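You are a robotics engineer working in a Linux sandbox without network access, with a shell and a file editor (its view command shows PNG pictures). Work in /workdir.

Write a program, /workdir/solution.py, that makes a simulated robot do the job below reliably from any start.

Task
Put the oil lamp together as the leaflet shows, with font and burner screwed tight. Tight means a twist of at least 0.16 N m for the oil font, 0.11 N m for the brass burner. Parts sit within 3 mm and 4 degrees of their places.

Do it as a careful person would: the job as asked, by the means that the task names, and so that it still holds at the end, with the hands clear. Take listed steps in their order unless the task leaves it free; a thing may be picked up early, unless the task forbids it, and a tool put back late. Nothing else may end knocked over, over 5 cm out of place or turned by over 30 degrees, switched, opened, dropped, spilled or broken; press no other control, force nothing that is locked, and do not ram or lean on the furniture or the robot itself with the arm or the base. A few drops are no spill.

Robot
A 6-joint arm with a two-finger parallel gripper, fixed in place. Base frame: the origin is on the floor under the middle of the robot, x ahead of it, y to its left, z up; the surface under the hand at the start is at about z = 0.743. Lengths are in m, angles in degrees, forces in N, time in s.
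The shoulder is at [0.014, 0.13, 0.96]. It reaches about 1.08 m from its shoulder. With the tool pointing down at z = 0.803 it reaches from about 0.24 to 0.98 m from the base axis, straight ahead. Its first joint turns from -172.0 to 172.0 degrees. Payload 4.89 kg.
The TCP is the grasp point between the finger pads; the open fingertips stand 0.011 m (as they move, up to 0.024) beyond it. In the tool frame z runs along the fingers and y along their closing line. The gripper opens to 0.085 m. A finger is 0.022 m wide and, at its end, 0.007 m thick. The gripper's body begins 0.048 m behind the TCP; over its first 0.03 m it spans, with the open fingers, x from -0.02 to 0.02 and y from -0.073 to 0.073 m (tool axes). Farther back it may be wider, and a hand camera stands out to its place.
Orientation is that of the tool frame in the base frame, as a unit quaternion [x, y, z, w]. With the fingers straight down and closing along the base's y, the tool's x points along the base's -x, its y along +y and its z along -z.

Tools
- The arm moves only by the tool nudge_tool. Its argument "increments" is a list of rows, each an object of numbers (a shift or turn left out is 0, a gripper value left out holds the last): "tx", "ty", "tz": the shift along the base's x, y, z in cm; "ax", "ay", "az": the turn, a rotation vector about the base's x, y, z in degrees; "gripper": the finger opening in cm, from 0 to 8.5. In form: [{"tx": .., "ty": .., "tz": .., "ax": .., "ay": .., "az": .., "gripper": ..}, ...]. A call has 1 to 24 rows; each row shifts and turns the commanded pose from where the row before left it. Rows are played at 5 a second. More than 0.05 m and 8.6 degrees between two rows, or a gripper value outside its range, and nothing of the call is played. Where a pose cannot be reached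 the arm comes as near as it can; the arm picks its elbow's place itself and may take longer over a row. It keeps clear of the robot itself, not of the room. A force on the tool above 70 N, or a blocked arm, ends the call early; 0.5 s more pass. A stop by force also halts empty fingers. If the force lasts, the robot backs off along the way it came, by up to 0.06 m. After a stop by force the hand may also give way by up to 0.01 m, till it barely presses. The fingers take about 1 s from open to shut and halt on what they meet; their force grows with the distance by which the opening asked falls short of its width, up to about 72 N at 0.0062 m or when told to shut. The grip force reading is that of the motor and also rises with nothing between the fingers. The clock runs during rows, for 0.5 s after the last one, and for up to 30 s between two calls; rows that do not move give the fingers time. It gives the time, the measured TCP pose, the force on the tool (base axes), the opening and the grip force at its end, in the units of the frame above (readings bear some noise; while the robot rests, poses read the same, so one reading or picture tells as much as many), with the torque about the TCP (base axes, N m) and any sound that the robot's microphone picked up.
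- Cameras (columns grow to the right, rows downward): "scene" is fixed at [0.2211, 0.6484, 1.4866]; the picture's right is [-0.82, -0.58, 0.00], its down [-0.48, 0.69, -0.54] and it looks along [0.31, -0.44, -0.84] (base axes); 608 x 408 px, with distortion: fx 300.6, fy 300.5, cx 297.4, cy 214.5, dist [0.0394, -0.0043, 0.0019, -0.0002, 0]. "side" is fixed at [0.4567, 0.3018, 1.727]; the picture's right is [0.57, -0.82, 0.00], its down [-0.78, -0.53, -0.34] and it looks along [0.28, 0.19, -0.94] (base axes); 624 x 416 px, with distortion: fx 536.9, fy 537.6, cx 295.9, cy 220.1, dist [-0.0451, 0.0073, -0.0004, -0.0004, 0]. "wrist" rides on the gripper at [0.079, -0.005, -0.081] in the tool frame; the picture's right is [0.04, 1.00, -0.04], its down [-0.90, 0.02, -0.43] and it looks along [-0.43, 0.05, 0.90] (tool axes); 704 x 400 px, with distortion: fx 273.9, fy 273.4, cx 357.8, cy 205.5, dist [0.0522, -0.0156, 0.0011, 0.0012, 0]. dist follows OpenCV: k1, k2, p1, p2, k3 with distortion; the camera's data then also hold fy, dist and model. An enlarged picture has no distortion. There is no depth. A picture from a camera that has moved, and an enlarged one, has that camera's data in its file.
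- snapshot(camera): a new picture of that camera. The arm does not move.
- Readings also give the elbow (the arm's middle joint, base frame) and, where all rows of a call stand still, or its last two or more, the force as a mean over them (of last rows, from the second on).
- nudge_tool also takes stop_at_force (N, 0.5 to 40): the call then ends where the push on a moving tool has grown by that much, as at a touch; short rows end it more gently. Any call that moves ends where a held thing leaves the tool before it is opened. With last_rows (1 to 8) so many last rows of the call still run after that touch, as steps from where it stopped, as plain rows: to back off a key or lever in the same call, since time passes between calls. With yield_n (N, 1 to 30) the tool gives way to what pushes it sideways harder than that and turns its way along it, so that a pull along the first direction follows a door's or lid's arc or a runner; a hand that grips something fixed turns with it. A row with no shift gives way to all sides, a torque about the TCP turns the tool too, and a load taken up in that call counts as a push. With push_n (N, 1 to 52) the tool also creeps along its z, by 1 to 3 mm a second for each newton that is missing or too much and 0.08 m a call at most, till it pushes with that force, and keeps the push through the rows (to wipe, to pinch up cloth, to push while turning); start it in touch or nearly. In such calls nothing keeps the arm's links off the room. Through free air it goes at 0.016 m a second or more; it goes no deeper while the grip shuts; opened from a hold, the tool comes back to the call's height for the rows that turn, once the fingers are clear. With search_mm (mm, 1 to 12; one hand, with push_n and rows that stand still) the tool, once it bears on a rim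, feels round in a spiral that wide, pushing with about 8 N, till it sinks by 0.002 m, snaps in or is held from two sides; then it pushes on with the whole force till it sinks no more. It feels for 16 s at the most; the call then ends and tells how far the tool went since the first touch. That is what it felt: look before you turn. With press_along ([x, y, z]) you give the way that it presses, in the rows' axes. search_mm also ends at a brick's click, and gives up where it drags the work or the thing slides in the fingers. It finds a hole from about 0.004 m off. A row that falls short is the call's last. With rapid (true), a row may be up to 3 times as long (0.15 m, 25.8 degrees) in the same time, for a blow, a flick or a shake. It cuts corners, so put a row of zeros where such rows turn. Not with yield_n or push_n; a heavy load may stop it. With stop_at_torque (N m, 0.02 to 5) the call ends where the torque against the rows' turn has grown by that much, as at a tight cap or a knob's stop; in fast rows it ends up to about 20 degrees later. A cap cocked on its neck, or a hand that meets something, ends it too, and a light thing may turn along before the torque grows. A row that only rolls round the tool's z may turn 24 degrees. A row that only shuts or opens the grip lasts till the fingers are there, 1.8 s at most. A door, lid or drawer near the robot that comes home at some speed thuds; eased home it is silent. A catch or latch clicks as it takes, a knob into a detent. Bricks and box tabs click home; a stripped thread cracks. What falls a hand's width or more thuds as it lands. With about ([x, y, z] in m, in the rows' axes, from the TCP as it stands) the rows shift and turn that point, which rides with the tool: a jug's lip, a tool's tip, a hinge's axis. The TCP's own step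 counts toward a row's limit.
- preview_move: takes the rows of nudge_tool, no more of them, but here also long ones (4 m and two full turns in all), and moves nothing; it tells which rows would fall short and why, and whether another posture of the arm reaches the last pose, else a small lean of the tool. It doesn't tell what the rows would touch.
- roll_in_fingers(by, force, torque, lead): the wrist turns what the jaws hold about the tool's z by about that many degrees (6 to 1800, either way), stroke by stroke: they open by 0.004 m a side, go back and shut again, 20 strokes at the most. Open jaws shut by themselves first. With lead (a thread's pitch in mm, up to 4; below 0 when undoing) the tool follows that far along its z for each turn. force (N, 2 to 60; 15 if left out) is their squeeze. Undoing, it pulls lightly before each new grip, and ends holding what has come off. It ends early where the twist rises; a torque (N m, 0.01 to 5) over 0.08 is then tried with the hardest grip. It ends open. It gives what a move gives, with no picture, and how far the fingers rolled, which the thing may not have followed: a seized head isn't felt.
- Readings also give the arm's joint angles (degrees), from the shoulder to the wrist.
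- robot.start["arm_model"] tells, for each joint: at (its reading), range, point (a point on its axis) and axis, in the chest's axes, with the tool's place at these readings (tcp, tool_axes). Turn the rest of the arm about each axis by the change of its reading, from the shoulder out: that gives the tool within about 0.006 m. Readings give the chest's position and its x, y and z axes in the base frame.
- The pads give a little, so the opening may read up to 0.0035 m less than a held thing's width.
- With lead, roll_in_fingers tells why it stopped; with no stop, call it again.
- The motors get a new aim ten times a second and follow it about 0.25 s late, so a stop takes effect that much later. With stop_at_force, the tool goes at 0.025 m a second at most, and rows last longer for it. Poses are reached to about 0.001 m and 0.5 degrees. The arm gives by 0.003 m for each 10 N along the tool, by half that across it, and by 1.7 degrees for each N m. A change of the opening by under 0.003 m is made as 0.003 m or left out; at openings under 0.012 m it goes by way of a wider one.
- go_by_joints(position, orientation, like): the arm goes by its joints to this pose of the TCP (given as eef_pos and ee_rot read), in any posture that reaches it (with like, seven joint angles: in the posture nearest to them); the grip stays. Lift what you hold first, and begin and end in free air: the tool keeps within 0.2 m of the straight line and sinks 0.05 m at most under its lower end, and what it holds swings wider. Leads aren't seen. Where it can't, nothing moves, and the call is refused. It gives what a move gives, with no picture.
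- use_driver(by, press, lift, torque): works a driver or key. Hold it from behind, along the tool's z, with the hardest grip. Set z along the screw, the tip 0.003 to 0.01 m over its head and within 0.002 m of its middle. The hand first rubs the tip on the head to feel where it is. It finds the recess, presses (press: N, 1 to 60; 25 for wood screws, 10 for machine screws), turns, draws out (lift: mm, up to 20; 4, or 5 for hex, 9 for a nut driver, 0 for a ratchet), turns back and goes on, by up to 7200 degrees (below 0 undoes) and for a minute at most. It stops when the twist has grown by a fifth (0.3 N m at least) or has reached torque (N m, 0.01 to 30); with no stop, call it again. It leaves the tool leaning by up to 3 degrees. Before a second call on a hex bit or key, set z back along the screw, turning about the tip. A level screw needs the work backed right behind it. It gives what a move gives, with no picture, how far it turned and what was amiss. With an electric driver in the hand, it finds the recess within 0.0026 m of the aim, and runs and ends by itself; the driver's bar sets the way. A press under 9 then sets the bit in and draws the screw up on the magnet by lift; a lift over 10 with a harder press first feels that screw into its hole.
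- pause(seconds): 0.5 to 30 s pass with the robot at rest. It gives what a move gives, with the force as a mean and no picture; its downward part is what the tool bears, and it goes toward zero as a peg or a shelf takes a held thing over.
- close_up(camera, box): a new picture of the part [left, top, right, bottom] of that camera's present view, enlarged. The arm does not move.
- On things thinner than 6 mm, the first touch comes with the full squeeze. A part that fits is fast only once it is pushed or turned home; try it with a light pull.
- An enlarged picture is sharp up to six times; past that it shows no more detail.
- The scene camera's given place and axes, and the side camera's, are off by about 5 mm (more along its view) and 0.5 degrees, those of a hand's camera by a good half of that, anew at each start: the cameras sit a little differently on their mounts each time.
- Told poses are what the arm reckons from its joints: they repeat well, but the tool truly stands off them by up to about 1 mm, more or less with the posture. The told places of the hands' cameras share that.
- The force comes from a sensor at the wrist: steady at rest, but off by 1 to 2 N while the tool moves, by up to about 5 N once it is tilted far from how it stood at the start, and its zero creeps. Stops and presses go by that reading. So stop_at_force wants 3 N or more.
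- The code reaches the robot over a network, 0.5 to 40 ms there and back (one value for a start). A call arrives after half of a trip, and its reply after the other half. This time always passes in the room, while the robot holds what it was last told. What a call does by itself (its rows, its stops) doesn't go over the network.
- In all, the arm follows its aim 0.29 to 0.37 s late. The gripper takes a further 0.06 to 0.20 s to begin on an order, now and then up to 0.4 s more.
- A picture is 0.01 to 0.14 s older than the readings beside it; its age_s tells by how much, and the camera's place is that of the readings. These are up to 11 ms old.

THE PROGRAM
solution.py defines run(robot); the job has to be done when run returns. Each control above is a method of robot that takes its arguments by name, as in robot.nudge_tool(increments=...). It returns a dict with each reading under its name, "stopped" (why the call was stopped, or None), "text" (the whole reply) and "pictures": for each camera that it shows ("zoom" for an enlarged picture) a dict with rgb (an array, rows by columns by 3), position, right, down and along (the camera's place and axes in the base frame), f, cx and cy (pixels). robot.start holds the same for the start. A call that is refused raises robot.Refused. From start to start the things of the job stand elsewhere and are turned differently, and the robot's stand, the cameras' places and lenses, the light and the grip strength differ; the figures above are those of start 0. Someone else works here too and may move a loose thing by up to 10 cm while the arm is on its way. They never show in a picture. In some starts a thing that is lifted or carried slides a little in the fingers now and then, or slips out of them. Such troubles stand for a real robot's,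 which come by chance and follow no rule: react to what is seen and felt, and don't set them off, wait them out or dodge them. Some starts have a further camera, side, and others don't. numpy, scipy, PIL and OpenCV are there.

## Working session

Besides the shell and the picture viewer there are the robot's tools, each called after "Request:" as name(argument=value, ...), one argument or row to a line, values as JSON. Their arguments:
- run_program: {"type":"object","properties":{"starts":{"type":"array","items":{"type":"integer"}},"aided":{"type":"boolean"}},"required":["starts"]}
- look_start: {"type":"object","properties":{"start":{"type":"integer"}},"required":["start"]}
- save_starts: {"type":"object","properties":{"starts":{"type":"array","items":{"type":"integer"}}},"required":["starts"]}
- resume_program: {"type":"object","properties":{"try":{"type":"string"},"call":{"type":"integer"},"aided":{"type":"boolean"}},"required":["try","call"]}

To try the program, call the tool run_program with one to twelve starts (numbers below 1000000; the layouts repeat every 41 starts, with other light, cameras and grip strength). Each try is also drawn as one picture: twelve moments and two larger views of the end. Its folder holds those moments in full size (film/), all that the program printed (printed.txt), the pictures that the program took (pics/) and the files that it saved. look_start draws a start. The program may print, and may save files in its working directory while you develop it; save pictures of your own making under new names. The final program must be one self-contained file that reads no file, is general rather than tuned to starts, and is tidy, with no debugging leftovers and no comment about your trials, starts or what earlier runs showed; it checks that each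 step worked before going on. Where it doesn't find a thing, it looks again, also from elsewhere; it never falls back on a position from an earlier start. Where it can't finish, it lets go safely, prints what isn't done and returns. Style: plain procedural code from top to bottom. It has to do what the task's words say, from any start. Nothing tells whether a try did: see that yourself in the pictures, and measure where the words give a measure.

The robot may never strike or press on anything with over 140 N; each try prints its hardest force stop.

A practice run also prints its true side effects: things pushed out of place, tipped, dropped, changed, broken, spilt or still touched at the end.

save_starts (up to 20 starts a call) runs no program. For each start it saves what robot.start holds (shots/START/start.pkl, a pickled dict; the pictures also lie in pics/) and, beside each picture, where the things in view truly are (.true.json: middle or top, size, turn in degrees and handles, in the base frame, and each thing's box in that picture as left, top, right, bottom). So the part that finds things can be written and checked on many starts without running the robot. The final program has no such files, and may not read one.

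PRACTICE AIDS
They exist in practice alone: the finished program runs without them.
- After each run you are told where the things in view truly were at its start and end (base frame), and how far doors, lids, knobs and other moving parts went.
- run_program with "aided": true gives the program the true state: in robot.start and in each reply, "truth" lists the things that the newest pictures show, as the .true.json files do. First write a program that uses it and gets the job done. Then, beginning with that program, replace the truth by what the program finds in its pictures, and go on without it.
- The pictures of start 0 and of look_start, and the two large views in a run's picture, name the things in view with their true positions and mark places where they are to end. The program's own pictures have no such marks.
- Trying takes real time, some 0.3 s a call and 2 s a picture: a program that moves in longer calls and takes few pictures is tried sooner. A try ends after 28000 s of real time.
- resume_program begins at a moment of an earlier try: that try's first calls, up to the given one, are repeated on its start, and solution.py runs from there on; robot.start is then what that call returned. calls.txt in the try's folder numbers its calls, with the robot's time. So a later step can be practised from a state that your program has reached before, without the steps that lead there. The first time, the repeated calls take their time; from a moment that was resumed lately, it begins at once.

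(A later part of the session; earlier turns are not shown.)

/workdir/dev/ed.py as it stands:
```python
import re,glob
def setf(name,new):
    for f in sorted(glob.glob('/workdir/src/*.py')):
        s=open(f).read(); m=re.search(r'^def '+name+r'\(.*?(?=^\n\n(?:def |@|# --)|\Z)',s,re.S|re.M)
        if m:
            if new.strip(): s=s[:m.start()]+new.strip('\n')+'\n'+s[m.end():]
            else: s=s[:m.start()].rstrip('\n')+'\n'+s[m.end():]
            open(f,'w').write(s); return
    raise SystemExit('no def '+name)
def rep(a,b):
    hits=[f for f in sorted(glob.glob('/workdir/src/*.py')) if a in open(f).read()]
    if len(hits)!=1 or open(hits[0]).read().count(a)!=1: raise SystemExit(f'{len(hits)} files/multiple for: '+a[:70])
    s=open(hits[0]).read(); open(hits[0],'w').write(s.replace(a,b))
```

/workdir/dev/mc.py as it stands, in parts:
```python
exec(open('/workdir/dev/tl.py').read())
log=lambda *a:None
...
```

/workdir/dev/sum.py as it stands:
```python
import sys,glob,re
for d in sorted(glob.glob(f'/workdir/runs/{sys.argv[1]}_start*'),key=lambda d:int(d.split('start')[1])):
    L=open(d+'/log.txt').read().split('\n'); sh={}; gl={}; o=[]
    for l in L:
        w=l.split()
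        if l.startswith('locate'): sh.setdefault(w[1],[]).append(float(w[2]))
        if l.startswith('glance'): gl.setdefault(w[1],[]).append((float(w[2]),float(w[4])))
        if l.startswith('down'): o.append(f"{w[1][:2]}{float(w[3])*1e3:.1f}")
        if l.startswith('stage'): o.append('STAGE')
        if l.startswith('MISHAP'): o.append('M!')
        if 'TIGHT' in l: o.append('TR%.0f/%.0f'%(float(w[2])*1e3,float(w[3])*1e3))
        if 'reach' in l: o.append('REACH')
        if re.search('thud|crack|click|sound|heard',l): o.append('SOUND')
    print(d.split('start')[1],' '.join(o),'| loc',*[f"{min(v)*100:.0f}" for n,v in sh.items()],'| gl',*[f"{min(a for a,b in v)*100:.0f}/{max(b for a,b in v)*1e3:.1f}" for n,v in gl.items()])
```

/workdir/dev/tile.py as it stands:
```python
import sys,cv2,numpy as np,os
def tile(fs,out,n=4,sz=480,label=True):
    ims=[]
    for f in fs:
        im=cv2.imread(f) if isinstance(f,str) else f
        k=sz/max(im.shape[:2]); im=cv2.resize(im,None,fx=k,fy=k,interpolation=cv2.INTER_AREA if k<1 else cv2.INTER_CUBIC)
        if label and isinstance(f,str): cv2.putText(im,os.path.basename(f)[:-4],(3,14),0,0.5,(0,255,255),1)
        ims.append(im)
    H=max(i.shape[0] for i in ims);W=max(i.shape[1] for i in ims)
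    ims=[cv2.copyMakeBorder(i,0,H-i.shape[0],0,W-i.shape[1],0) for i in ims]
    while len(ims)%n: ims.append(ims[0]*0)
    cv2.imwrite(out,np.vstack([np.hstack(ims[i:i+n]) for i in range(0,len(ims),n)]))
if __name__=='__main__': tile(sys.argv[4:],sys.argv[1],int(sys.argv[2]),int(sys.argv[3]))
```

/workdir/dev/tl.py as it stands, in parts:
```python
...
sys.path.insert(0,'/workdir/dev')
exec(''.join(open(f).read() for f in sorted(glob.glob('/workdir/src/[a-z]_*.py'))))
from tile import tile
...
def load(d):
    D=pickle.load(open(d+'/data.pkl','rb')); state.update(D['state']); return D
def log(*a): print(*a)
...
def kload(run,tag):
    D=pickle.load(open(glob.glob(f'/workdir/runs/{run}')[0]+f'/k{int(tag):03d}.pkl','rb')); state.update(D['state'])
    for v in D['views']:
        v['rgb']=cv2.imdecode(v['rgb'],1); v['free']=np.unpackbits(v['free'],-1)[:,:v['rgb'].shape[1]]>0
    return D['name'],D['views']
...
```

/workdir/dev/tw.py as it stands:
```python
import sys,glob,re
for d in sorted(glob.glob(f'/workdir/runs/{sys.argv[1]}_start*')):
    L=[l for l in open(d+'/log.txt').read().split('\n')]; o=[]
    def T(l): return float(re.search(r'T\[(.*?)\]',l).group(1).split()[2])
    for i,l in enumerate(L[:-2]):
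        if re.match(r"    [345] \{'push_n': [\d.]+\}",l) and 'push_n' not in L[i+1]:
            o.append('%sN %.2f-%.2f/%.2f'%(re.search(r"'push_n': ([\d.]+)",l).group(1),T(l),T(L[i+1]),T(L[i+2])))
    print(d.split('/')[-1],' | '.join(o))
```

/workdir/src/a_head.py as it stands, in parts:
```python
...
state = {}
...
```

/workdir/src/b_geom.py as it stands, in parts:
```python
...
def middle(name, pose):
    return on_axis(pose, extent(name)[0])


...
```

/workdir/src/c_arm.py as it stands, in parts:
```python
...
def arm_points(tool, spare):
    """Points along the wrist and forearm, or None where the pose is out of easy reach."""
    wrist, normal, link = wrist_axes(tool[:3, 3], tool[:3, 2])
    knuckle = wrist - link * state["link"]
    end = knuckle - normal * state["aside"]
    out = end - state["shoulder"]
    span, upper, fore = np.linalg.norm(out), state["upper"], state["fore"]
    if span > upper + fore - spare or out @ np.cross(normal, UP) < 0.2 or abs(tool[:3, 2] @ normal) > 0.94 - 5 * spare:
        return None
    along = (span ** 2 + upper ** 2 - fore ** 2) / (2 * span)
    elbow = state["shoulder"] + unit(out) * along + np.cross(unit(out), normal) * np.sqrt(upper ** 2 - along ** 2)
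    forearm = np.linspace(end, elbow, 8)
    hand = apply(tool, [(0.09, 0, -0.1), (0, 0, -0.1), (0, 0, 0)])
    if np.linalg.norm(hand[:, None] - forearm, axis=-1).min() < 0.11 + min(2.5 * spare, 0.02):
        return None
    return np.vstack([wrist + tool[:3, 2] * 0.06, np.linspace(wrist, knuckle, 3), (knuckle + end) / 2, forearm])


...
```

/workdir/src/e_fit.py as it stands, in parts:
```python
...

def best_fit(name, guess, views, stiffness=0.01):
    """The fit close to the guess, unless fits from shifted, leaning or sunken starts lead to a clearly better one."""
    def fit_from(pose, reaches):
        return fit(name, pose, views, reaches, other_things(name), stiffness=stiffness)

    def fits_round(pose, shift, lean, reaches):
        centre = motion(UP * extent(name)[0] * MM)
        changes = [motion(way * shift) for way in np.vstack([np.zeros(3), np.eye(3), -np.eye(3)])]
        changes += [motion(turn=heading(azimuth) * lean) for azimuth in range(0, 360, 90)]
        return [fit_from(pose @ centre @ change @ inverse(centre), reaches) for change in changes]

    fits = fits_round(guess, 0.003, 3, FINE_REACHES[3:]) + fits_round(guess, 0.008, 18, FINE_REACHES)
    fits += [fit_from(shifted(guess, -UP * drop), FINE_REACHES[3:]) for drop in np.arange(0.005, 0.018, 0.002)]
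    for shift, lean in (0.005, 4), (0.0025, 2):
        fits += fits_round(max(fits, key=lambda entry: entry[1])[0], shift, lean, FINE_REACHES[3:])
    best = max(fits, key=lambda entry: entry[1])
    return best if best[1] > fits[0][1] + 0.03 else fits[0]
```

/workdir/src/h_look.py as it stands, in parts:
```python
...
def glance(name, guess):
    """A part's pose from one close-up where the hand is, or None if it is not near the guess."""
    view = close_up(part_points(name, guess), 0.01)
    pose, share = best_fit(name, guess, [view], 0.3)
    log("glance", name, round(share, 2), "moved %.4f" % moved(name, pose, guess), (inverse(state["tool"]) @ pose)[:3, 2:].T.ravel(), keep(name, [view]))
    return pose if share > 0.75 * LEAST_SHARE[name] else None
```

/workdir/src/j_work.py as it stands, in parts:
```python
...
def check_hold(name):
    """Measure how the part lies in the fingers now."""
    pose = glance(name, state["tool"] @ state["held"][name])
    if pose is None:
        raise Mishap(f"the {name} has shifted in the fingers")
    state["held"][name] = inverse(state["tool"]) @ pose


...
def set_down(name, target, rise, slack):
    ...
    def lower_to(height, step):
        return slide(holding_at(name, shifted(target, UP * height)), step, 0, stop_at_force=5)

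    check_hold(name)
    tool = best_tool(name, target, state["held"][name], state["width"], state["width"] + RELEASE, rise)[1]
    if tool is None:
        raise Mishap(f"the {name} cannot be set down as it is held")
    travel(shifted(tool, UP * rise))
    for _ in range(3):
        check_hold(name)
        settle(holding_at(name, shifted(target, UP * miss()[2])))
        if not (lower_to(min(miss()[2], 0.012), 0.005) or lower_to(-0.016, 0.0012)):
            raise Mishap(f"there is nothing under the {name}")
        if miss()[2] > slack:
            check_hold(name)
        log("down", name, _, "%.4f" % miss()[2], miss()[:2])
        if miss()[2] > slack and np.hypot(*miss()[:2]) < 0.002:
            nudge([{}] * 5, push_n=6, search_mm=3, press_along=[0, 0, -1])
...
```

Request:
run_program(
  starts=[77,79,80,81,69,52,126,62,67],
  aided=false,
)

```text
start 77: the program ran to its end; ended at 623 s after 263 calls; force stops 0; side effects: none; picture: runs/020_start77/film.png
truly, at the start (base frame, m): lamp foot middle [0.676, 0.417, 0.765], turned -62.0 degrees; copper flame dome middle [0.73, 0.191, 0.753], turned 111.0 degrees; glass chimney middle [0.847, 0.372, 0.804], turned 2.0 degrees; tulip shade middle [0.659, 0.623, 0.779], turned -104.0 degrees; oil font middle [0.457, 0.401, 0.767], turned -33.0 degrees; brass burner middle [0.759, 0.272, 0.772], turned -54.0 degrees
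truly, at the end (base frame, m): lamp foot middle [0.677, 0.418, 0.765], turned -72.0 degrees; copper flame dome middle [0.677, 0.418, 0.87], turned 123.0 degrees; glass chimney middle [0.676, 0.418, 0.921], turned 12.0 degrees; tulip shade middle [0.676, 0.418, 0.896], turned -114.0 degrees; oil font middle [0.677, 0.418, 0.81], turned -85.0 degrees; brass burner middle [0.674, 0.418, 0.844], turned -97.0 degrees; lamp parts board middle [0.67, 0.42, 0.754], turned -52.0 degrees
The lamp is put together.

start 79: the program ran to its end; ended at 666 s after 274 calls; force stops 0; side effects: none; picture: runs/020_start79/film.png
truly, at the start (base frame, m): lamp foot middle [0.765, 0.368, 0.765], turned -71.0 degrees; copper flame dome middle [0.856, 0.282, 0.754], turned -143.0 degrees; glass chimney middle [0.981, 0.347, 0.794], turned 125.0 degrees; tulip shade middle [0.693, 0.606, 0.779], turned 9.0 degrees; oil font middle [0.563, 0.533, 0.774], turned 137.0 degrees; brass burner middle [0.773, 0.183, 0.772], turned -42.0 degrees
truly, at the end (base frame, m): lamp foot middle [0.765, 0.369, 0.765], turned -81.0 degrees; copper flame dome middle [0.765, 0.368, 0.864], turned -131.0 degrees; glass chimney middle [0.765, 0.369, 0.911], turned 123.0 degrees; tulip shade middle [0.765, 0.368, 0.889], turned -7.0 degrees; oil font middle [0.765, 0.369, 0.808], turned -108.0 degrees; brass burner middle [0.768, 0.37, 0.84], turned 103.0 degrees; lamp parts board middle [0.768, 0.413, 0.755], turned -57.0 degrees; oil lamp leaflet middle [0.906, 0.683, 0.869], turned -53.0 degrees
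The lamp is put together.

start 80: the program ran to its end; ended at 604 s after 259 calls; force stops 0; side effects: none; picture: runs/020_start80/film.png
truly, at the start (base frame, m): lamp foot middle [0.567, 0.514, 0.772], turned -52.0 degrees; copper flame dome middle [0.762, 0.336, 0.757], turned -5.0 degrees; glass chimney middle [0.825, 0.498, 0.811], turned 21.0 degrees; tulip shade middle [0.652, 0.72, 0.786], turned -171.0 degrees; oil font middle [0.464, 0.67, 0.781], turned -87.0 degrees; brass burner middle [0.689, 0.441, 0.782], turned -15.0 degrees
truly, at the end (base frame, m): lamp foot middle [0.567, 0.515, 0.772], turned -56.0 degrees; copper flame dome middle [0.568, 0.515, 0.877], turned 44.0 degrees; glass chimney middle [0.567, 0.515, 0.928], turned 28.0 degrees; tulip shade middle [0.567, 0.515, 0.904], turned 179.0 degrees; oil font middle [0.567, 0.515, 0.818], turned 82.0 degrees; brass burner middle [0.567, 0.518, 0.852], turned 177.0 degrees; lamp parts board middle [0.631, 0.578, 0.761], turned -42.0 degrees
The lamp is put together.

start 81: the program ran to its end; ended at 650 s after 273 calls; force stops 0; side effects: none; picture: runs/020_start81/film.png
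truly, at the start (base frame, m): lamp foot middle [0.729, 0.414, 0.767], turned -60.0 degrees; copper flame dome middle [0.83, 0.324, 0.755], turned 172.0 degrees; glass chimney middle [0.9, 0.355, 0.805], turned 90.0 degrees; tulip shade middle [0.675, 0.677, 0.781], turned 52.0 degrees; oil font middle [0.606, 0.392, 0.776], turned -38.0 degrees; brass burner middle [0.721, 0.234, 0.774], turned 151.0 degrees; lamp parts board middle [0.732, 0.428, 0.756], turned -56.0 degrees
truly, at the end (base frame, m): lamp foot middle [0.729, 0.414, 0.767], turned -67.0 degrees; copper flame dome middle [0.73, 0.414, 0.87], turned -171.0 degrees; glass chimney middle [0.729, 0.413, 0.92], turned 100.0 degrees; tulip shade middle [0.729, 0.414, 0.896], turned 33.0 degrees; oil font middle [0.729, 0.414, 0.812], turned 135.0 degrees; brass burner middle [0.728, 0.411, 0.845], turned -24.0 degrees; lamp parts board middle [0.732, 0.428, 0.756], turned -56.0 degrees
The lamp is put together.

start 69: the program ran to its end; ended at 641 s after 263 calls; force stops 0; side effects: none; picture: runs/020_start69/film.png
truly, at the start (base frame, m): lamp foot middle [0.66, 0.376, 0.77], turned 88.0 degrees; copper flame dome middle [0.916, 0.424, 0.755], turned 177.0 degrees; glass chimney middle [0.813, 0.244, 0.808], turned 77.0 degrees; tulip shade middle [0.789, 0.534, 0.784], turned 31.0 degrees; oil font middle [0.546, 0.547, 0.779], turned -51.0 degrees; brass burner middle [0.794, 0.354, 0.766], turned -175.0 degrees
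truly, at the end (base frame, m): lamp foot middle [0.66, 0.376, 0.77], turned 87.0 degrees; copper flame dome middle [0.66, 0.376, 0.873], turned -158.0 degrees; glass chimney middle [0.659, 0.376, 0.922], turned 91.0 degrees; tulip shade middle [0.659, 0.376, 0.898], turned 22.0 degrees; oil font middle [0.66, 0.376, 0.814], turned 167.0 degrees; brass burner middle [0.662, 0.375, 0.848], turned 60.0 degrees; lamp parts board middle [0.724, 0.449, 0.759], turned -54.0 degrees
The lamp is put together.

start 52: the program ran to its end; ended at 857 s after 368 calls; force stops 0; side effects: none; picture: runs/020_start52/film.png
truly, at the start (base frame, m): lamp foot middle [0.431, 0.438, 0.763], turned -117.0 degrees; copper flame dome middle [0.641, 0.346, 0.752], turned 179.0 degrees; glass chimney middle [0.719, 0.581, 0.793], turned -156.0 degrees; tulip shade middle [0.367, 0.689, 0.777], turned -71.0 degrees; oil font middle [0.278, 0.564, 0.773], turned 117.0 degrees; brass burner middle [0.577, 0.367, 0.771], turned -76.0 degrees; lamp parts board middle [0.513, 0.54, 0.753], turned -34.0 degrees
truly, at the end (base frame, m): lamp foot middle [0.475, 0.495, 0.764], turned -121.0 degrees; copper flame dome middle [0.475, 0.495, 0.863], turned -160.0 degrees; glass chimney middle [0.474, 0.495, 0.911], turned -159.0 degrees; tulip shade middle [0.475, 0.496, 0.888], turned -89.0 degrees; oil font middle [0.475, 0.495, 0.807], turned -62.0 degrees; brass burner middle [0.477, 0.498, 0.839], turned 137.0 degrees; lamp parts board middle [0.513, 0.541, 0.753], turned -34.0 degrees
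truly, parts that move: brown gift box right inner wall turns from 90 (shut) to 0 (open) degrees: 0 at the start, 0 to 0 on the way, 0 at the end
Stopped, since the move was stopped in row 2: the held thing left the tool
The lamp is put together.

start 126: the program ran to its end; ended at 786 s after 336 calls; force stops 0; side effects: none; picture: runs/020_start126/film.png
truly, at the start (base frame, m): lamp foot middle [0.829, 0.388, 0.772], turned 5.0 degrees; copper flame dome middle [0.715, 0.277, 0.761], turned 65.0 degrees; glass chimney middle [0.522, 0.474, 0.81], turned -130.0 degrees; tulip shade middle [0.603, 0.709, 0.786], turned -35.0 degrees; oil font middle [0.49, 0.633, 0.781], turned 81.0 degrees; brass burner middle [0.652, 0.28, 0.78], turned -164.0 degrees
truly, at the end (base frame, m): lamp foot middle [0.829, 0.39, 0.772], turned 3.0 degrees; copper flame dome middle [0.83, 0.389, 0.873], turned 62.0 degrees; glass chimney middle [0.83, 0.389, 0.922], turned -151.0 degrees; tulip shade middle [0.828, 0.389, 0.899], turned -110.0 degrees; oil font middle [0.829, 0.39, 0.816], turned 111.0 degrees; brass burner middle [0.826, 0.39, 0.849], turned -91.0 degrees; lamp parts board middle [0.643, 0.499, 0.762], turned -61.0 degrees; small blue t-shirt middle [1.075, 0.214, 0.774], its own corners (two of the hem, then the upper outer ends) [[1.123, 0.151, 0.744], [1.076, 0.206, 0.744], [1.129, 0.31, 0.743], [1.042, 0.126, 0.743]], the middle of its top edge [1.047, 0.296, 0.747], 21% lying open
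Stopped, since the move was stopped in row 7: the held thing left the tool
The lamp is put together.

start 62: the program ran to its end; ended at 688 s after 280 calls; force stops 0; side effects: none; picture: runs/020_start62/film.png
truly, at the start (base frame, m): lamp foot middle [0.515, 0.497, 0.778], turned -42.0 degrees; copper flame dome middle [0.654, 0.391, 0.767], turned -97.0 degrees; glass chimney middle [0.345, 0.31, 0.77], turned -41.0 degrees; tulip shade middle [0.444, 0.612, 0.793], turned 76.0 degrees; oil font middle [0.37, 0.502, 0.788], turned 172.0 degrees; brass burner middle [0.569, 0.314, 0.786], turned 83.0 degrees
truly, at the end (base frame, m): lamp foot middle [0.516, 0.498, 0.778], turned -43.0 degrees; copper flame dome middle [0.515, 0.498, 0.882], turned -73.0 degrees; glass chimney middle [0.516, 0.499, 0.933], turned -149.0 degrees; tulip shade middle [0.515, 0.498, 0.909], turned 106.0 degrees; oil font middle [0.516, 0.498, 0.824], turned -112.0 degrees; brass burner middle [0.515, 0.501, 0.857], turned -171.0 degrees; lamp parts board middle [0.532, 0.5, 0.768], turned -42.0 degrees
The lamp is put together.

start 67: the program ran to its end; ended at 795 s after 319 calls; force stops 0; side effects: none; picture: runs/020_start67/film.png
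truly, at the start (base frame, m): lamp foot middle [0.452, 0.457, 0.762], turned -157.0 degrees; copper flame dome middle [0.586, 0.432, 0.751], turned 28.0 degrees; glass chimney middle [0.803, 0.518, 0.754], turned 123.0 degrees; tulip shade middle [0.505, 0.709, 0.775], turned 156.0 degrees; oil font middle [0.39, 0.656, 0.771], turned -26.0 degrees; brass burner middle [0.515, 0.351, 0.769], turned 114.0 degrees
truly, at the end (base frame, m): lamp foot middle [0.452, 0.457, 0.762], turned -161.0 degrees; copper flame dome middle [0.453, 0.457, 0.86], turned 33.0 degrees; glass chimney middle [0.452, 0.457, 0.908], turned 87.0 degrees; tulip shade middle [0.452, 0.456, 0.885], turned 96.0 degrees; oil font middle [0.452, 0.457, 0.804], turned -169.0 degrees; brass burner middle [0.453, 0.454, 0.836], turned 2.0 degrees; lamp parts board middle [0.544, 0.503, 0.752], turned -57.0 degrees
Stopped, since there is nothing under the chimney
The lamp is put together.
```

```bash
cd /workdir; python3 dev/sum.py 020; python3 dev/tw.py 020; grep -B14 -A22 'MISHAP' runs/020_start67/log.txt | cut -c1-210
```

```text
52 fo0.2 fo1.8 M! bu2.0 do-5.3 ch4.3 sh0.2 | loc 47 54 58 33 47 49 | gl 64/0.5 73/1.0 60/0.8 93/0.6 58/5.3 74/2.4
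62 fo-0.4 bu0.1 do-6.8 ch-0.3 sh-0.5 | loc 56 61 59 79 6 | gl 64/0.7 56/1.0 84/1.3 46/0.7 65/1.9
67 fo0.9 bu1.4 do-4.3 REACH REACH REACH M! ch15.2 ch16.6 ch2.3 sh-0.5 | loc 53 61 61 77 40 | gl 69/1.2 62/0.9 93/1.0 46/6.2 63/1.6
69 fo1.2 bu1.2 do-2.4 ch-0.8 sh-0.3 | loc 59 64 57 31 42 | gl 72/0.5 55/1.0 89/1.5 56/3.0 71/2.8
77 fo-0.1 bu1.4 do-6.3 ch-0.5 sh-1.0 | loc 64 70 58 87 54 | gl 73/0.8 63/1.2 92/1.4 64/1.0 72/2.3
79 fo1.2 bu1.1 do-5.7 ch0.2 sh4.5 | loc 59 63 57 74 49 | gl 71/1.0 57/0.6 91/1.3 53/4.6 69/2.3
80 fo-0.5 bu-0.5 do-5.7 ch-0.2 sh-0.2 | loc 60 67 66 38 49 | gl 73/4.4 58/0.8 87/1.3 60/0.6 71/1.3
81 fo0.7 bu1.8 do-6.9 ch-0.5 sh-0.6 | loc 67 66 65 85 45 | gl 64/0.7 62/0.6 92/0.9 61/1.2 75/1.8
126 M! fo5.8 bu1.5 do-4.9 ch-0.5 sh34.9 | loc 43 57 60 72 41 49 | gl 72/1.4 62/1.3 92/2.0 58/6.0 67/4.9
020_start126 7.6N 0.27-0.02/0.03 | 6.4N 0.29-0.04/0.00
020_start52 7.3N 0.58--0.02/-0.04 | 5.8N 0.47--0.03/-0.02
020_start62 7.0N 0.37--0.01/0.00 | 5.2N 0.46--0.02/-0.04
020_start67 7.0N 0.47-0.00/-0.01 | 4.0N 0.47-0.00/-0.02
020_start69 6.1N 0.29-0.01/-0.01 | 5.2N 0.27--0.01/0.00
020_start77 6.699999999999999N 0.48-0.01/-0.01 | 5.2N 0.42-0.00/-0.01
020_start79 6.4N 0.60--0.01/-0.01 | 6.4N 0.33-0.00/0.00
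020_start80 4.3N 0.47--0.01/-0.01 | 6.1N 0.78--0.01/0.00
020_start81 6.1N 0.35-0.01/0.00 | 6.1N 0.71--0.01/0.00
    3 {} t573 c171 p[0.7855 0.5046 0.7654] F[-0.7 -0.9 -0.9] T[ 0.14 -0.07 -0.06] w0.0641 g0.0 j6 -8.0 
    3 {} t575 c171 p[0.7864 0.5053 0.7646] F[-0.5 -0.8 -1.3] T[ 0.11 -0.07 -0.06] w0.0641 g0.1 j6 -7.3 
    3 {} t576 c171 p[0.7858 0.5045 0.7655] F[-0.7 -0.4 -1.3] T[ 0.08 -0.07 -0.06] w0.0641 g0.1 j6 -8.0 
    2 {} t578 c171 p[0.7857 0.5046 0.7656] F[-0.9 -0.5 -1. ] T[ 0.09 -0.08 -0.06] w0.0479 g87.1 j6 -8.0 
    7 {} t580 c171 p[0.7854 0.5048 0.7999] F[-0.4 -0.6 -2.9] T[ 0.1  -0.02 -0.06] w0.0479 g87.4 j6 -8.0 
glance chimney 0.67 moved 0.0007 [-1.     -0.0005 -0.0052  0.0355 -0.0004  0.0112] k027
    24 {} t587 c173 p[0.443  0.4485 0.9195] F[ 0.   1.4 -2.4] T[-0.08 -0.05 -0.2 ] w0.0479 g87.1 j6 0.1 
glance chimney 0.55 moved 0.0009 [-1.     -0.0013 -0.0025  0.035  -0.0002  0.0117] k028
    3 {} t589 c174 p[0.4439 0.4492 0.9202] F[ 0.3  1.5 -2.3] T[-0.09 -0.03 -0.18] w0.0479 g86.8 j6 -0.3 
    3 {} t591 c174 p[0.4432 0.4487 0.9204] F[ 0.   1.2 -2.1] T[-0.1  -0.04 -0.21] w0.0479 g87.0 j6 0.1 
    3 {} t592 c174 p[0.4432 0.4487 0.9204] F[ 0.1  1.1 -2.1] T[-0.09 -0.04 -0.2 ] w0.0479 g87.5 j6 0.1 
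    6 {'stop_at_force': 5} t593 c174 p[0.444  0.4493 0.9123] F[ 0.1  1.  -2. ] T[-0.12 -0.03 -0.16] w0.0479 g87.8 j6 0.1 out of reach, approached as far as the arm can: row 3 (row 3: joint 4 at its end (1 is at
    24 {'stop_at_force': 5} t596 c174 p[0.4449 0.4514 0.9039] F[-0.1  1.3 -1.7] T[-0.17 -0.01 -0.21] w0.0479 g87.7 j6 -0.6 out of reach, approached as far as the arm can: row 9 (row 9: joint 4 at its end (1 is 
    14 {'stop_at_force': 5} t598 c174 p[0.4454 0.4519 0.896 ] F[-2.2 -2.  -1.4] T[-0.24  0.06 -0.14] w0.0479 g87.8 j6 -0.8 out of reach, approached as far as the arm can: row 9 (row 9: joint 4 at its end (1 is 
MISHAP there is nothing under the chimney k029
    5 {} t600 c174 p[0.4455 0.452  0.896 ] F[-1.9 -1.6 -1.3] T[-0.24  0.07 -0.14] w0.0479 g87.5 j6 -0.8 
    24 {} t606 c174 p[0.6    0.4439 0.926 ] F[-0.6  0.  -2.1] T[ 0.   -0.13  0.  ] w0.0479 g87.9 j6 -145.4 
    7 {} t608 c174 p[0.6003 0.4439 0.8132] F[-0.5 -0.5 -1.7] T[ 0.06 -0.12 -0.02] w0.0479 g87.3 j6 -145.4 
    24 {'stop_at_force': 5} t612 c174 p[0.6004 0.4439 0.7741] F[-0.1 -0.1  0.4] T[ 0.05 -0.13 -0.02] w0.0479 g87.4 j6 -145.4 stopped in row 16: the force on the tool changed by as much as was asked; the command
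    2 {} t613 c174 p[0.6003 0.4439 0.7741] F[-0.8 -0.3 -0.7] T[ 0.03 -0.11 -0.03] w0.0563 g0.0 j6 -145.4 
    8 {} t615 c174 p[0.5963 0.4395 0.8186] F[-0.7 -0.3 -1.1] T[ 0.05 -0.12 -0.03] w0.0563 g0.1 j6 -145.6 
    2 {} t616 c174 p[0.5962 0.4395 0.8186] F[-0.6 -0.3 -1. ] T[ 0.04 -0.12 -0.04] w0.0655 g0.1 j6 -145.4 
    24 {} t622 c174 p[0.4709 0.4622 0.9825] F[-0.2  0.2 -0.9] T[-0.04 -0.05 -0.02] w0.0655 g0.1 j6 3.6 
    6 {} t624 c174 p[0.4444 0.4676 0.9824] F[-0.2  0.1 -0.9] T[-0.02 -0.08  0.  ] w0.0655 g0.1 j6 35.3 
    10 {} t627 c174 p[0.4655 0.4884 0.9795] F[-0.3 -0.3 -0.6] T[ 0.04 -0.06 -0.02] w0.0655 g0.0 j6 -12.3 
    11 {} t630 c174 p[0.4445 0.4258 0.979 ] F[-0.3 -0.7 -1.4] T[ 0.19 -0.02 -0.09] w0.0655 g0.0 j6 -71.0 
locate dome 0.85 [0.4518 0.4581 0.8589] tilt 0.2 moved 0.0004 3 k030
over seat dome [1.7 0.9] -0.0 0.2
    18 {} t636 c176 p[0.5575 0.4586 0.911 ] F[-0.1  0.2 -0.3] T[-0.08  0.    0.  ] w0.0655 g0.1 j6 36.6 
    10 {} t639 c177 p[0.5927 0.4716 0.9098] F[-1.   0.  -0.8] T[ 0.01 -0.14 -0.03] w0.0655 g0.0 j6 -10.7 
    11 {} t642 c177 p[0.5651 0.3969 0.9028] F[-0.6 -0.6 -1. ] T[ 0.14 -0.07 -0.1 ] w0.0655 g0.1 j6 -69.1 
locate chimney 0.4 [0.5772 0.4416 0.7604] tilt 94.9 moved 0.0078 3 k031
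    15 {} t649 c180 p[0.4808 0.7128 0.9243] F[-0.3 -0.2 -1.1] T[ 0.03 -0.1  -0.02] w0.0655 g0.0 j6 37.9 
    10 {} t652 c180 p[0.51   0.7347 0.9237] F[-0.8 -0.4 -0.7] T[ 0.06 -0.09 -0.03] w0.0655 g0.0 j6 -8.9 
    11 {} t655 c180 p[0.5075 0.6558 0.9167] F[-0.6 -0.6 -1.2] T[ 0.16 -0.08 -0.09] w0.0655 g0.1 j6 -63.2 
locate shade 0.56 [0.5047 0.7086 0.7742] tilt 0.2 moved 0.0003 3 k032
over seat chimney [ 99.1 -94.4] -157.3 94.9
```

```bash
cd /workdir && grep -n 'out of reach' runs/020_start67/log.txt | cut -c100-400; grep -n 'joint 4\|reach' runs/020_start67/calls.txt | cut -c1-600 | head -5; grep -A45 'over seat chimney \[ 99' runs/020_start67/log.txt | cut -c1-220; echo; grep -B8 -A14 'down shade' runs/020_start126/log.txt | cut -c1-250; python3 - <<'EOF'
import pickle,glob
s=pickle.load(open(glob.glob('/workdir/shots/*/start.pkl')[0],'rb'))
print(s['arm_model'])
EOF
```

```text
.16] w0.0479 g87.8 j6 0.1 out of reach, approached as far as the arm can: row 3 (row 3: joint 4 at its end (1 is at the shoulder); short by 0.006 m and 1.0 degrees)
0.21] w0.0479 g87.7 j6 -0.6 out of reach, approached as far as the arm can: row 9 (row 9: joint 4 at its end (1 is at the shoulder); short by 0.003 m and 1.0 degrees)
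0.14] w0.0479 g87.8 j6 -0.8 out of reach, approached as far as the arm can: row 9 (row 9: joint 4 at its end (1 is at the shoulder); short by 0.003 m and 1.0 degrees)
over seat chimney [ 99.1 -94.4] -157.3 94.9
plan chimney 74 ('pitch 70 lean 26 roll -141', (np.float64(0.04827473510387676), np.float64(0.06427473510387677))) k033
    2 {} t666 c190 p[0.5075 0.6558 0.9167] F[-0.8 -0.6 -1.2] T[ 0.15 -0.11 -0.09] w0.0655 g0.2 j6 -63.2 
    17 {} t671 c190 p[0.5722 0.4359 0.812 ] F[-0.5  0.6 -0.6] T[-0.14 -0.08 -0.04] w0.0655 g0.1 j6 -140.4 
glance chimney 0.69 moved 0.0009 [-0.9421 -0.003  -0.3354  0.0374 -0.0006  0.069 ] k034
    12 {'stop_at_force': 8} t675 c192 p[0.5921 0.439  0.7721] F[-0.6  0.9 -0.9] T[-0.16 -0.12 -0.07] w0.0655 g0.0 j6 -141.1 
    3 {} t676 c192 p[0.5913 0.4386 0.7711] F[-0.7  0.8 -0.7] T[-0.16 -0.11 -0.07] w0.0655 g0.1 j6 -140.6 
    3 {} t677 c192 p[0.5921 0.438  0.7718] F[-0.4  0.7 -1.2] T[-0.12 -0.13 -0.05] w0.0655 g0.0 j6 -141.2 
    3 {} t679 c192 p[0.5915 0.4391 0.7716] F[-0.6  0.7 -1.3] T[-0.13 -0.16 -0.06] w0.0655 g0.0 j6 -141.1 
    2 {} t681 c192 p[0.5914 0.4392 0.7718] F[-0.4  0.6 -0.9] T[-0.12 -0.09 -0.05] w0.0476 g87.4 j6 -140.7 
    7 {} t683 c192 p[0.5919 0.439  0.8062] F[-0.3  0.7 -2.1] T[-0.14 -0.11 -0.07] w0.0476 g87.8 j6 -140.7 
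glance chimney 0.77 moved 0.0009 [-0.9412  0.0076 -0.3377  0.0373 -0.0002  0.0245] k035
    24 {} t689 c193 p[0.471  0.4468 0.9572] F[ 0.   1.1 -2. ] T[-0.15 -0.06 -0.16] w0.0476 g88.3 j6 -26.8 
    8 {} t692 c193 p[0.4424 0.4494 0.9271] F[ 0.3  1.5 -2.1] T[-0.16 -0.06 -0.18] w0.0476 g87.1 j6 0.0 
glance chimney 0.57 moved 0.0011 [-0.9425  0.0027 -0.3343  0.0372 -0.0006  0.0245] k036
    3 {} t694 c193 p[0.4425 0.4507 0.9272] F[ 0.3  1.4 -1.9] T[-0.16 -0.04 -0.18] w0.0476 g87.7 j6 0.1 
    5 {'stop_at_force': 5} t696 c193 p[0.4417 0.45   0.9071] F[ 0.   1.4 -0.4] T[-0.17 -0.03 -0.21] w0.0476 g87.5 j6 0.1 stopped in row 5: the force on the tool changed by as much as was asked; the commanded pose now lie
glance chimney 0.59 moved 0.0048 [-0.9481  0.0009 -0.318   0.0394 -0.0015  0.0203] k037
down chimney 0 0.0152 [-0.0038 -0.0039]
    3 {} t698 c194 p[0.4419 0.4501 0.9118] F[-0.2  1.1 -2. ] T[-0.13 -0.06 -0.2 ] w0.0476 g87.5 j6 0.1 
glance chimney 0.59 moved 0.0007 [-0.9497  0.     -0.3132  0.0397 -0.0017  0.0197] k038
    3 {} t700 c195 p[0.445  0.4541 0.9113] F[ 0.   1.2 -1.9] T[-0.15 -0.03 -0.19] w0.0476 g87.2 j6 -0.2 
    2 {'stop_at_force': 5} t702 c195 p[0.4449 0.4542 0.9065] F[ 0.   1.5 -0.6] T[-0.13 -0.07 -0.22] w0.0476 g86.9 j6 0.0 stopped in row 2: the force on the tool changed by as much as was asked; the commanded pose now lie
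glance chimney 0.56 moved 0.0062 [-0.9508  0.0032 -0.3098  0.0363 -0.0003  0.024 ] k039
down chimney 1 0.0166 [0.0034 0.0045]
    3 {} t704 c196 p[0.4448 0.4542 0.9113] F[ 0.   1.9 -2.2] T[-0.16 -0.08 -0.27] w0.0476 g87.9 j6 -0.1 
glance chimney 0.59 moved 0.0003 [-0.9516  0.0023 -0.3072  0.0365 -0.0004  0.0239] k040
    3 {} t706 c197 p[0.4418 0.45   0.9111] F[ 0.   1.5 -2.2] T[-0.15 -0.06 -0.23] w0.0476 g87.5 j6 -0.1 
    2 {'stop_at_force': 5} t707 c197 p[0.4415 0.4502 0.9024] F[ 1.2  3.1 -2.4] T[-0.06 -0.14 -0.18] w0.0476 g87.6 j6 -0.1 
    24 {'stop_at_force': 5} t710 c197 p[0.4423 0.4503 0.8926] F[1.  2.6 0. ] T[-0.14 -0.04 -0.2 ] w0.0476 g87.1 j6 -0.1 stopped in row 12: the force on the tool changed by as much as was asked; the commanded pose now lie
glance chimney 0.6 moved 0.0007 [-0.9522  0.0054 -0.3055  0.0367 -0.0001  0.0239] k041
down chimney 2 0.0023 [0.0005 0.0006]
    5 {'push_n': 6, 'search_mm': 3, 'press_along': [0, 0, -1]} t728 c198 p[0.4432 0.4509 0.8921] F[0.2 0.8 5.2] T[-0.19  0.05 -0.12] w0.0476 g87.4 j6 0.2 the tool went since the first touch: [0.0014, 0.0006, -0.0003]
    2 {} t730 c198 p[0.4432 0.4509 0.8921] F[ 0.3  1.5 -0.9] T[-0.16 -0.04 -0.19] w0.0571 g0.0 j6 0.2 
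    8 {} t733 c198 p[0.4103 0.4254 0.9041] F[ 0.4  1.5 -1.3] T[-0.12 -0.09 -0.19] w0.0571 g0.1 j6 0.1 
    15 {} t736 c198 p[0.4442 0.4663 1.0327] F[-0.6  0.3 -0.7] T[-0.06 -0.1  -0.01] w0.0571 g0.1 j6 34.7 
    10 {} t739 c198 p[0.4668 0.489  1.0283] F[-0.3 -0.2 -0.5] T[ 0.04 -0.05 -0.02] w0.0571 g0.0 j6 -12.4 
    11 {} t742 c198 p[0.4452 0.4251 1.0283] F[-0.2 -0.4 -1.4] T[ 0.15 -0.01 -0.07] w0.0571 g0.1 j6 -71.3 
locate chimney 0.55 [0.452  0.457  0.9062] tilt 0.3 moved 0.0024 3 k042
over seat chimney [ 1.2 -0.2] -0.3 0.3
over seat chimney [ 1.2 -0.2] -0.3 0.3
over seat shade [209.2 182.6] -117.8 0.2
plan shade 4 ('pitch 26 lean 26 roll 1', (0.004, 0.02)) k043
    2 {} t748 c202 p[0.4452 0.4252 1.0283] F[-0.5 -0.1 -1.5] T[ 0.11 -0.04 -0.08] w0.0204 g0.1 j6 -71.3 
    16 {} t752 c202 p[0.5453 0.6543 0.8568] F[-0.5 -0.4 -1.3] T[ 0.13 -0.02 -0.06] w0.0204 g0.2 j6 -0.6 
glance shade 0.73 moved 0.0007 [-0.0024  0.436  -0.8999  0.0002  0.0098  0.1365] k044

    7 {} t731 c189 p[0.6252 0.6644 0.8624] F[ 2.2  1.2 -1.3] T[-0.16  0.26  0.2 ] w0.0040 g25.9 j6 8.0 
glance shade 0.7 moved 0.0049 [-0.0031  0.4095 -0.9123 -0.0007  0.0127  0.0962] k045
    24 {} t739 c191 p[0.7941 0.3521 1.0762] F[ 2.   0.5 -1.3] T[-0.1   0.27  0.05] w0.0040 g26.4 j6 57.7 
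    2 {} t740 c191 p[0.7944 0.3522 1.0772] F[ 2.2  0.5 -1.5] T[-0.09  0.26  0.06] w0.0040 g25.9 j6 57.6 
glance shade 0.69 moved 0.0006 [-0.0032  0.4122 -0.9111 -0.0002  0.0125  0.0961] k046
    3 {} t744 c194 p[0.7933 0.3518 1.077 ] F[ 2.4  0.3 -1.4] T[-0.06  0.25  0.1 ] w0.0040 g25.7 j6 57.6 
    24 {'stop_at_force': 5} t749 c194 p[0.7936 0.3522 0.9779] F[ 1.8  0.4 -1.5] T[-0.07  0.19  0.04] w0.0032 g25.3 j6 57.8 stopped in row 23: the force on the tool changed by as much as was asked; the commanded pose now lies on the row's line, as far
glance shade 0.67 moved 0.0012 [-0.0188  0.4056 -0.9138  0.0008  0.0131  0.0965] k047
down shade 0 0.0349 [0.0002 0.0012]
    5 {'push_n': 6, 'search_mm': 3, 'press_along': [0, 0, -1]} t772 c196 p[0.7927 0.3495 0.9416] F[2.4 0.7 4.9] T[0.15 0.17 0.09] w0.0032 g25.6 j6 56.9 the tool went since the first touch: [-0.0004, -0.002, -0.0006]
    2 {} t774 c196 p[0.7928 0.3495 0.9416] F[ 2.1  0.2 -0.9] T[-0.01  0.21  0.11] w0.0120 g0.0 j6 56.9 
    8 {} t777 c196 p[0.7797 0.3352 0.9792] F[ 2.5  0.3 -0.8] T[-0.03  0.29  0.08] w0.0120 g0.1 j6 57.1 
    10 {} t779 c196 p[0.788  0.4057 1.0656] F[ 1.3  0.2 -0.9] T[-0.07  0.12  0.01] w0.0120 g0.0 j6 37.9 
    19 {} t784 c196 p[0.7865 0.4187 1.0632] F[ 1.  -0.2 -1. ] T[-0.03  0.08  0.02] w0.0120 g0.1 j6 -70.4 
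    9 {} t786 c196 p[0.7996 0.3153 1.053 ] F[ 1.8  0.6 -0.7] T[-0.05  0.19  0.13] w0.0120 g0.1 j6 -64.7 
locate shade 0.43 [0.8287 0.3885 0.8969] tilt 0.3 moved 0.0022 3 k048
over seat shade [-0.1 -0.1] 0.2 0.3
over seat shade [-0.1 -0.1] 0.2 0.3
{'at': [26.23, -3.66, 0.0, 111.88, 108.19, 89.97, 26.27], 'range': [[-170.0, 170.0], [-95.0, 112.0], [0.0, 0.0], [2.0, 164.0], [-66.0, 273.0], [-170.0, 170.0], [-175.0, 175.0]], 'point': [[0.06, 0.0, 0.0], [-0.001, 0.1238, 0.0], [-0.001, 0.1238, 0.0], [0.0326, -0.0057, 0.4241], [0.3666, 0.1589, 0.3016], [0.3105, 0.2728, 0.3016], [0.4001, 0.317, 0.2015]], 'axis': [[0.0, 0.0, 1.0], [-0.442, 0.897, 0.0], [0.0, 0.0, 0.0], [-0.442, 0.897, 0.0], [0.442, -0.897, 0.0], [-0.897, -0.442, 0.0005], [-0.0007, 0.0003, -1.0]], 'slides': [False, False, False, False, False, False, False], 'tcp': [0.4, 0.3171, 0.0595], 'tool_axes': [[-1.0, 0.0006, 0.0007], [0.0006, 1.0, 0.0003], [-0.0007, 0.0003, -1.0]]}
```

```bash
cd /workdir && cat > /tmp/e.py <<'EOF'
exec(open('/workdir/dev/ed.py').read())
rep('''    if np.linalg.norm(hand[:, None] - forearm, axis=-1).min() < 0.11 + min(2.5 * spare, 0.02):
        return None
''','''    gap = np.linalg.norm(hand[:, None] - forearm, axis=-1).min()
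    bend = np.degrees(np.arctan2(np.cross(link, end - elbow) @ normal, link @ (end - elbow)))
    if gap < 0.11 + min(2.5 * spare, 0.02) or not -150 < bend < 179 - 500 * spare:
        return None
''')
rep('''    for _ in range(3):
        check_hold(name)''','''    for _ in range(5):
        check_hold(name)''')
EOF
python3 /tmp/e.py; cat > /tmp/c.py <<'EOF'
src=open('/workdir/dev/tl.py').read().replace("sorted(glob.glob('/workdir/src/[a-z]_*.py'))))","sorted(glob.glob('/workdir/src/[a-z]_*.py'))).replace('return best if best[1] > fits[0][1] + 0.03 else fits[0]','return best,fits[0]').replace('    if gap < 0.11','    state[\"bend\"]=bend\\n    if gap < 0.11'))")
exec(src)
if sys.argv[1]=='chimney':
    kload('020_start67',29); print(arm_points(state['tool'],0),state['bend'])
    kload('020_start67',41); print(arm_points(state['tool'],0) is not None,state['bend'])
for name in sys.argv[1].split(','):
  o=[]
  for d in sorted(glob.glob('/workdir/runs/01[7-9]_start*')+glob.glob('/workdir/runs/020_start*')):
    L=[l for l in open(d+'/log.txt') if l.startswith('glance '+name) and float(l.split()[4])>.002 and float(l.split()[2])>.25]
    for l in L:
        _,views=kload(os.path.basename(d),l.split()[-1][1:])
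        if name not in state['held']: continue
        g=state['tool']@state['held'][name]
        (p,s),(q,t)=best_fit(name,g,views,.3)
        print(name,d[14:],l.split()[-1],'local %.2f'%t,((middle(name,q)-middle(name,g))*1e3).round(1),'best %.2f'%s,((middle(name,p)-middle(name,g))*1e3).round(1),flush=True)
EOF
(timeout 560 python3 /tmp/c.py font,burner,dome,shade > /tmp/c1.out) & timeout 560 python3 /tmp/c.py chimney; wait; cat /tmp/c1.out
```

```text
None -177.16491106707593
True 159.692522552014
chimney 018_start9 k028 local 0.26 [-0.5  0.4 -1.7] best 0.58 [-0.1  0.3 -6.4]
chimney 019_start66 k030 local 0.29 [-0.2  0.2 -0.7] best 0.33 [-0.3  0.5 -2.6]
chimney 019_start66 k039 local 0.38 [-1.1  0.2 -0.6] best 0.58 [-1.4 -0.  -0.5]
chimney 020_start126 k041 local 0.32 [ 0.7  0.3 -2.9] best 0.82 [ 0.1  0.2 -5.9]
chimney 020_start52 k041 local 0.25 [ 0.5  0.4 -1.7] best 0.58 [ 0.1 -0.3 -5.3]
chimney 020_start67 k037 local 0.55 [0.2 0.6 0.2] best 0.59 [-2.3 -3.  -0.7]
chimney 020_start67 k039 local 0.51 [ 0.   0.3 -0. ] best 0.56 [3.4 4.5 1.9]
chimney 020_start69 k029 local 0.35 [ 0.3 -0.  -1.5] best 0.56 [-0.   0.1 -3. ]
chimney 020_start79 k028 local 0.26 [ 0.2  0.6 -1.2] best 0.61 [ 0.6  0.1 -4.5]
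font 018_start22 k015 local 0.32 [ 1.1  0.7 -2.4] best 0.69 [-0.3 -0.1 -4.2]
font 018_start24 k010 local 0.67 [1.1 1.9 0.5] best 0.70 [1.2 2.2 0. ]
font 020_start80 k012 local 0.70 [ 0.2  0.2 -3.8] best 0.73 [ 0.1  0.1 -4.3]
burner 017_start10 k029 local 0.29 [-0.6  0.  -0.2] best 0.57 [-0.2 -0.  -6.3]
burner 018_start14 k017 local 0.39 [ 0.1  0.2 -1.2] best 0.62 [-0.   0.1 -3.8]
burner 018_start20 k028 local 0.58 [ 1.4  0.7 -0.7] best 0.62 [ 1.5  0.4 -0.4]
burner 018_start9 k017 local 0.37 [ 0.2  0.1 -0.2] best 0.65 [ 0.2 -0.  -3.6]
dome 018_start22 k026 local 0.92 [ 1.6  1.3 -0. ] best 0.94 [ 2.1  1.6 -0.3]
shade 017_start10 k044 local 0.65 [-0.4  1.8 -0.1] best 0.65 [-0.4  1.8 -0.1]
shade 017_start10 k045 local 0.39 [ 0.4  1.9 -1.4] best 0.70 [ 1.8  3.  -4.9]
shade 017_start17 k033 local 0.68 [-1.1  1.5  0.2] best 0.68 [-1.2  1.7  0.1]
shade 017_start18 k033 local 0.73 [-0.5  1.6  0.1] best 0.73 [-0.5  1.6  0.2]
shade 017_start19 k032 local 0.35 [ 3.2 -0.3 -1.7] best 0.86 [ 2.  -0.4  0.8]
shade 018_start24 k033 local 0.60 [-0.8  1.3  0.5] best 0.61 [-0.8  1.3  0.5]
shade 018_start9 k033 local 0.71 [-0.8  1.2  0.4] best 0.71 [-0.8  1.2  0.5]
shade 019_start64 k045 local 0.64 [-0.7  0.7  1. ] best 0.64 [-0.7  0.7  1. ]
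shade 019_start71 k032 local 0.19 [-0.4 -0.2 -0.2] best 0.69 [-2.7  3.3 -9.8]
shade 019_start72 k041 local 0.66 [-0.3  1.6  0.9] best 0.66 [-0.3  1.6  0.9]
shade 019_start73 k041 local 0.69 [0.1 1.  1. ] best 0.69 [0.1 1.  1. ]
shade 019_start74 k032 local 0.70 [-0.9  0.8  0.9] best 0.70 [-0.9  0.8  0.9]
shade 020_start126 k045 local 0.70 [-0.5  3.2 -2.6] best 0.70 [-0.6  3.3 -2.7]
shade 020_start52 k046 local 0.41 [ 2.3  1.1 -1.5] best 0.87 [0.8 0.9 1.7]
shade 020_start69 k033 local 0.71 [0.1 1.6 0.8] best 0.71 [0.1 1.7 0.8]
shade 020_start77 k032 local 0.84 [ 1.4 -1.  -0.4] best 0.84 [ 1.4 -1.  -0.4]
shade 020_start79 k034 local 0.73 [-1.4 -0.2  0.1] best 0.73 [-1.4 -0.2  0.1]
```

```bash
cd /workdir && cat > /tmp/e.py <<'EOF'
exec(open('/workdir/dev/ed.py').read())
rep("def best_fit(name, guess, views, stiffness=0.01):","def best_fit(name, guess, views, stiffness=0.01, margin=0.03):")
rep("lead to a clearly better one.","lead to one better by the margin.")
rep("fits[0][1] + 0.03 else","fits[0][1] + margin else")
rep("best_fit(name, guess, [view], 0.3)","best_fit(name, guess, [view], stiffness=0.3, margin=0.08)")
EOF
python3 /tmp/e.py; python3 - <<'EOF'
import glob,json,numpy as np
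res={}
for s in range(41):
    T={}
    for f in glob.glob(f'/workdir/shots/{s}/pics/*.true.json')+glob.glob(f'/workdir/shots/{s+410}/pics/*.true.json'):
        J=json.load(open(f)); J=J if isinstance(J,list) else J.get('things',J)
        for t in J: T[t['name']]=t
    if s==0: print(list(T.values())[0])
    b=T.get('lamp parts board')
    if not b: continue
    c=np.array(b['middle']); a=np.radians(b.get('turn',b.get('turn_degrees',b.get('turned',0))))
    for n,t in T.items():
        if any(k in n for k in('lamp','font','burner','dome','chimney','shade')): continue
        p=np.array(t.get('middle',t.get('top')))-c
        u=(p[0]*np.cos(a)+p[1]*np.sin(a),-p[0]*np.sin(a)+p[1]*np.cos(a))
        if np.hypot(*u)<.8: res.setdefault(n,[]).append((s,round(u[0],2),round(u[1],2),t.get('size')))
for n,v in res.items(): print(n,v[0][3],[(a,float(b),float(c)) for a,b,c,_ in v])
EOF
```

```text
{'name': 'lamp foot', 'centre': [0.717, 0.425, 0.774], 'size': [0.115, 0.115, 0.047], 'yaw': -126.0, 'tilt': 0, 'foot_top_z': [0.751, 0.798], 'box': [178, 203, 220, 239]}Traceback (most recent call last):
  File "<stdin>", line 11, in <module>
KeyError: 'middle'
```

```bash
cd /workdir && python3 - <<'EOF'
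import glob,json,numpy as np
res={}
for s in range(41):
    T={}
    for f in glob.glob(f'/workdir/shots/{s}/pics/*.true.json')+glob.glob(f'/workdir/shots/{s+410}/pics/*.true.json'):
        J=json.load(open(f)); J=J if isinstance(J,list) else J.get('things',J)
        for t in J: T[t['name']]=t
    parts=[t for n,t in T.items() if any(k in n for k in('foot','font','burner','dome','chimney','shade'))]
    for n,t in T.items():
        if any(k in n for k in('lamp','font','burner','dome','chimney','shade')) or not parts or 'centre' not in t: continue
        a=np.radians(t.get('yaw',0)); R=np.array([[np.cos(a),np.sin(a)],[-np.sin(a),np.cos(a)]])
        d=min((np.linalg.norm(np.maximum(abs(R@(np.array(p['centre'])-t['centre'])[:2])-np.array(t['size'][:2])/2,0)),p['name'][-5:]) for p in parts)
        if d[0]<.3: res.setdefault(n,[]).append((s,round(float(d[0]),2),d[1],round(t['foot_top_z'][1]-t['foot_top_z'][0],2)))
for n,v in res.items(): print(n,sorted(v,key=lambda e:e[1])[:12])
EOF
```

```text
(no output)
```

```bash
cd /workdir && python3 - <<'EOF'
import glob,json,collections
c=collections.Counter(); ex={}
for f in glob.glob('/workdir/shots/*/pics/*.true.json'):
    J=json.load(open(f)); J=J if isinstance(J,list) else J.get('things',J)
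    for t in J: c[t['name']]+=1; ex[t['name']]=t
print(c)
for n in ex:
    if 'gift' in n or 'shirt' in n: print(str(ex[n])[:300])
EOF
python3 - <<'EOF'
import sys,glob,cv2,numpy as np
fs=[sorted(glob.glob(d+'/film/*.png'))[0] for d in ['/workdir/runs/'+r for r in ('018_start37','018_start9','019_start64','019_start71','020_start52','020_start126')]]
ims=[cv2.resize(cv2.imread(f),(520,350)) for f in fs]
cv2.imwrite('/workdir/pics/neigh.png',np.vstack([np.hstack(ims[:3]),np.hstack(ims[3:])]))
EOF
```

```text
Counter({'lamp foot': 162, 'copper flame dome': 162, 'glass chimney': 162, 'tulip shade': 162, 'oil font': 162, 'brass burner': 162, 'lamp parts board': 39})
```

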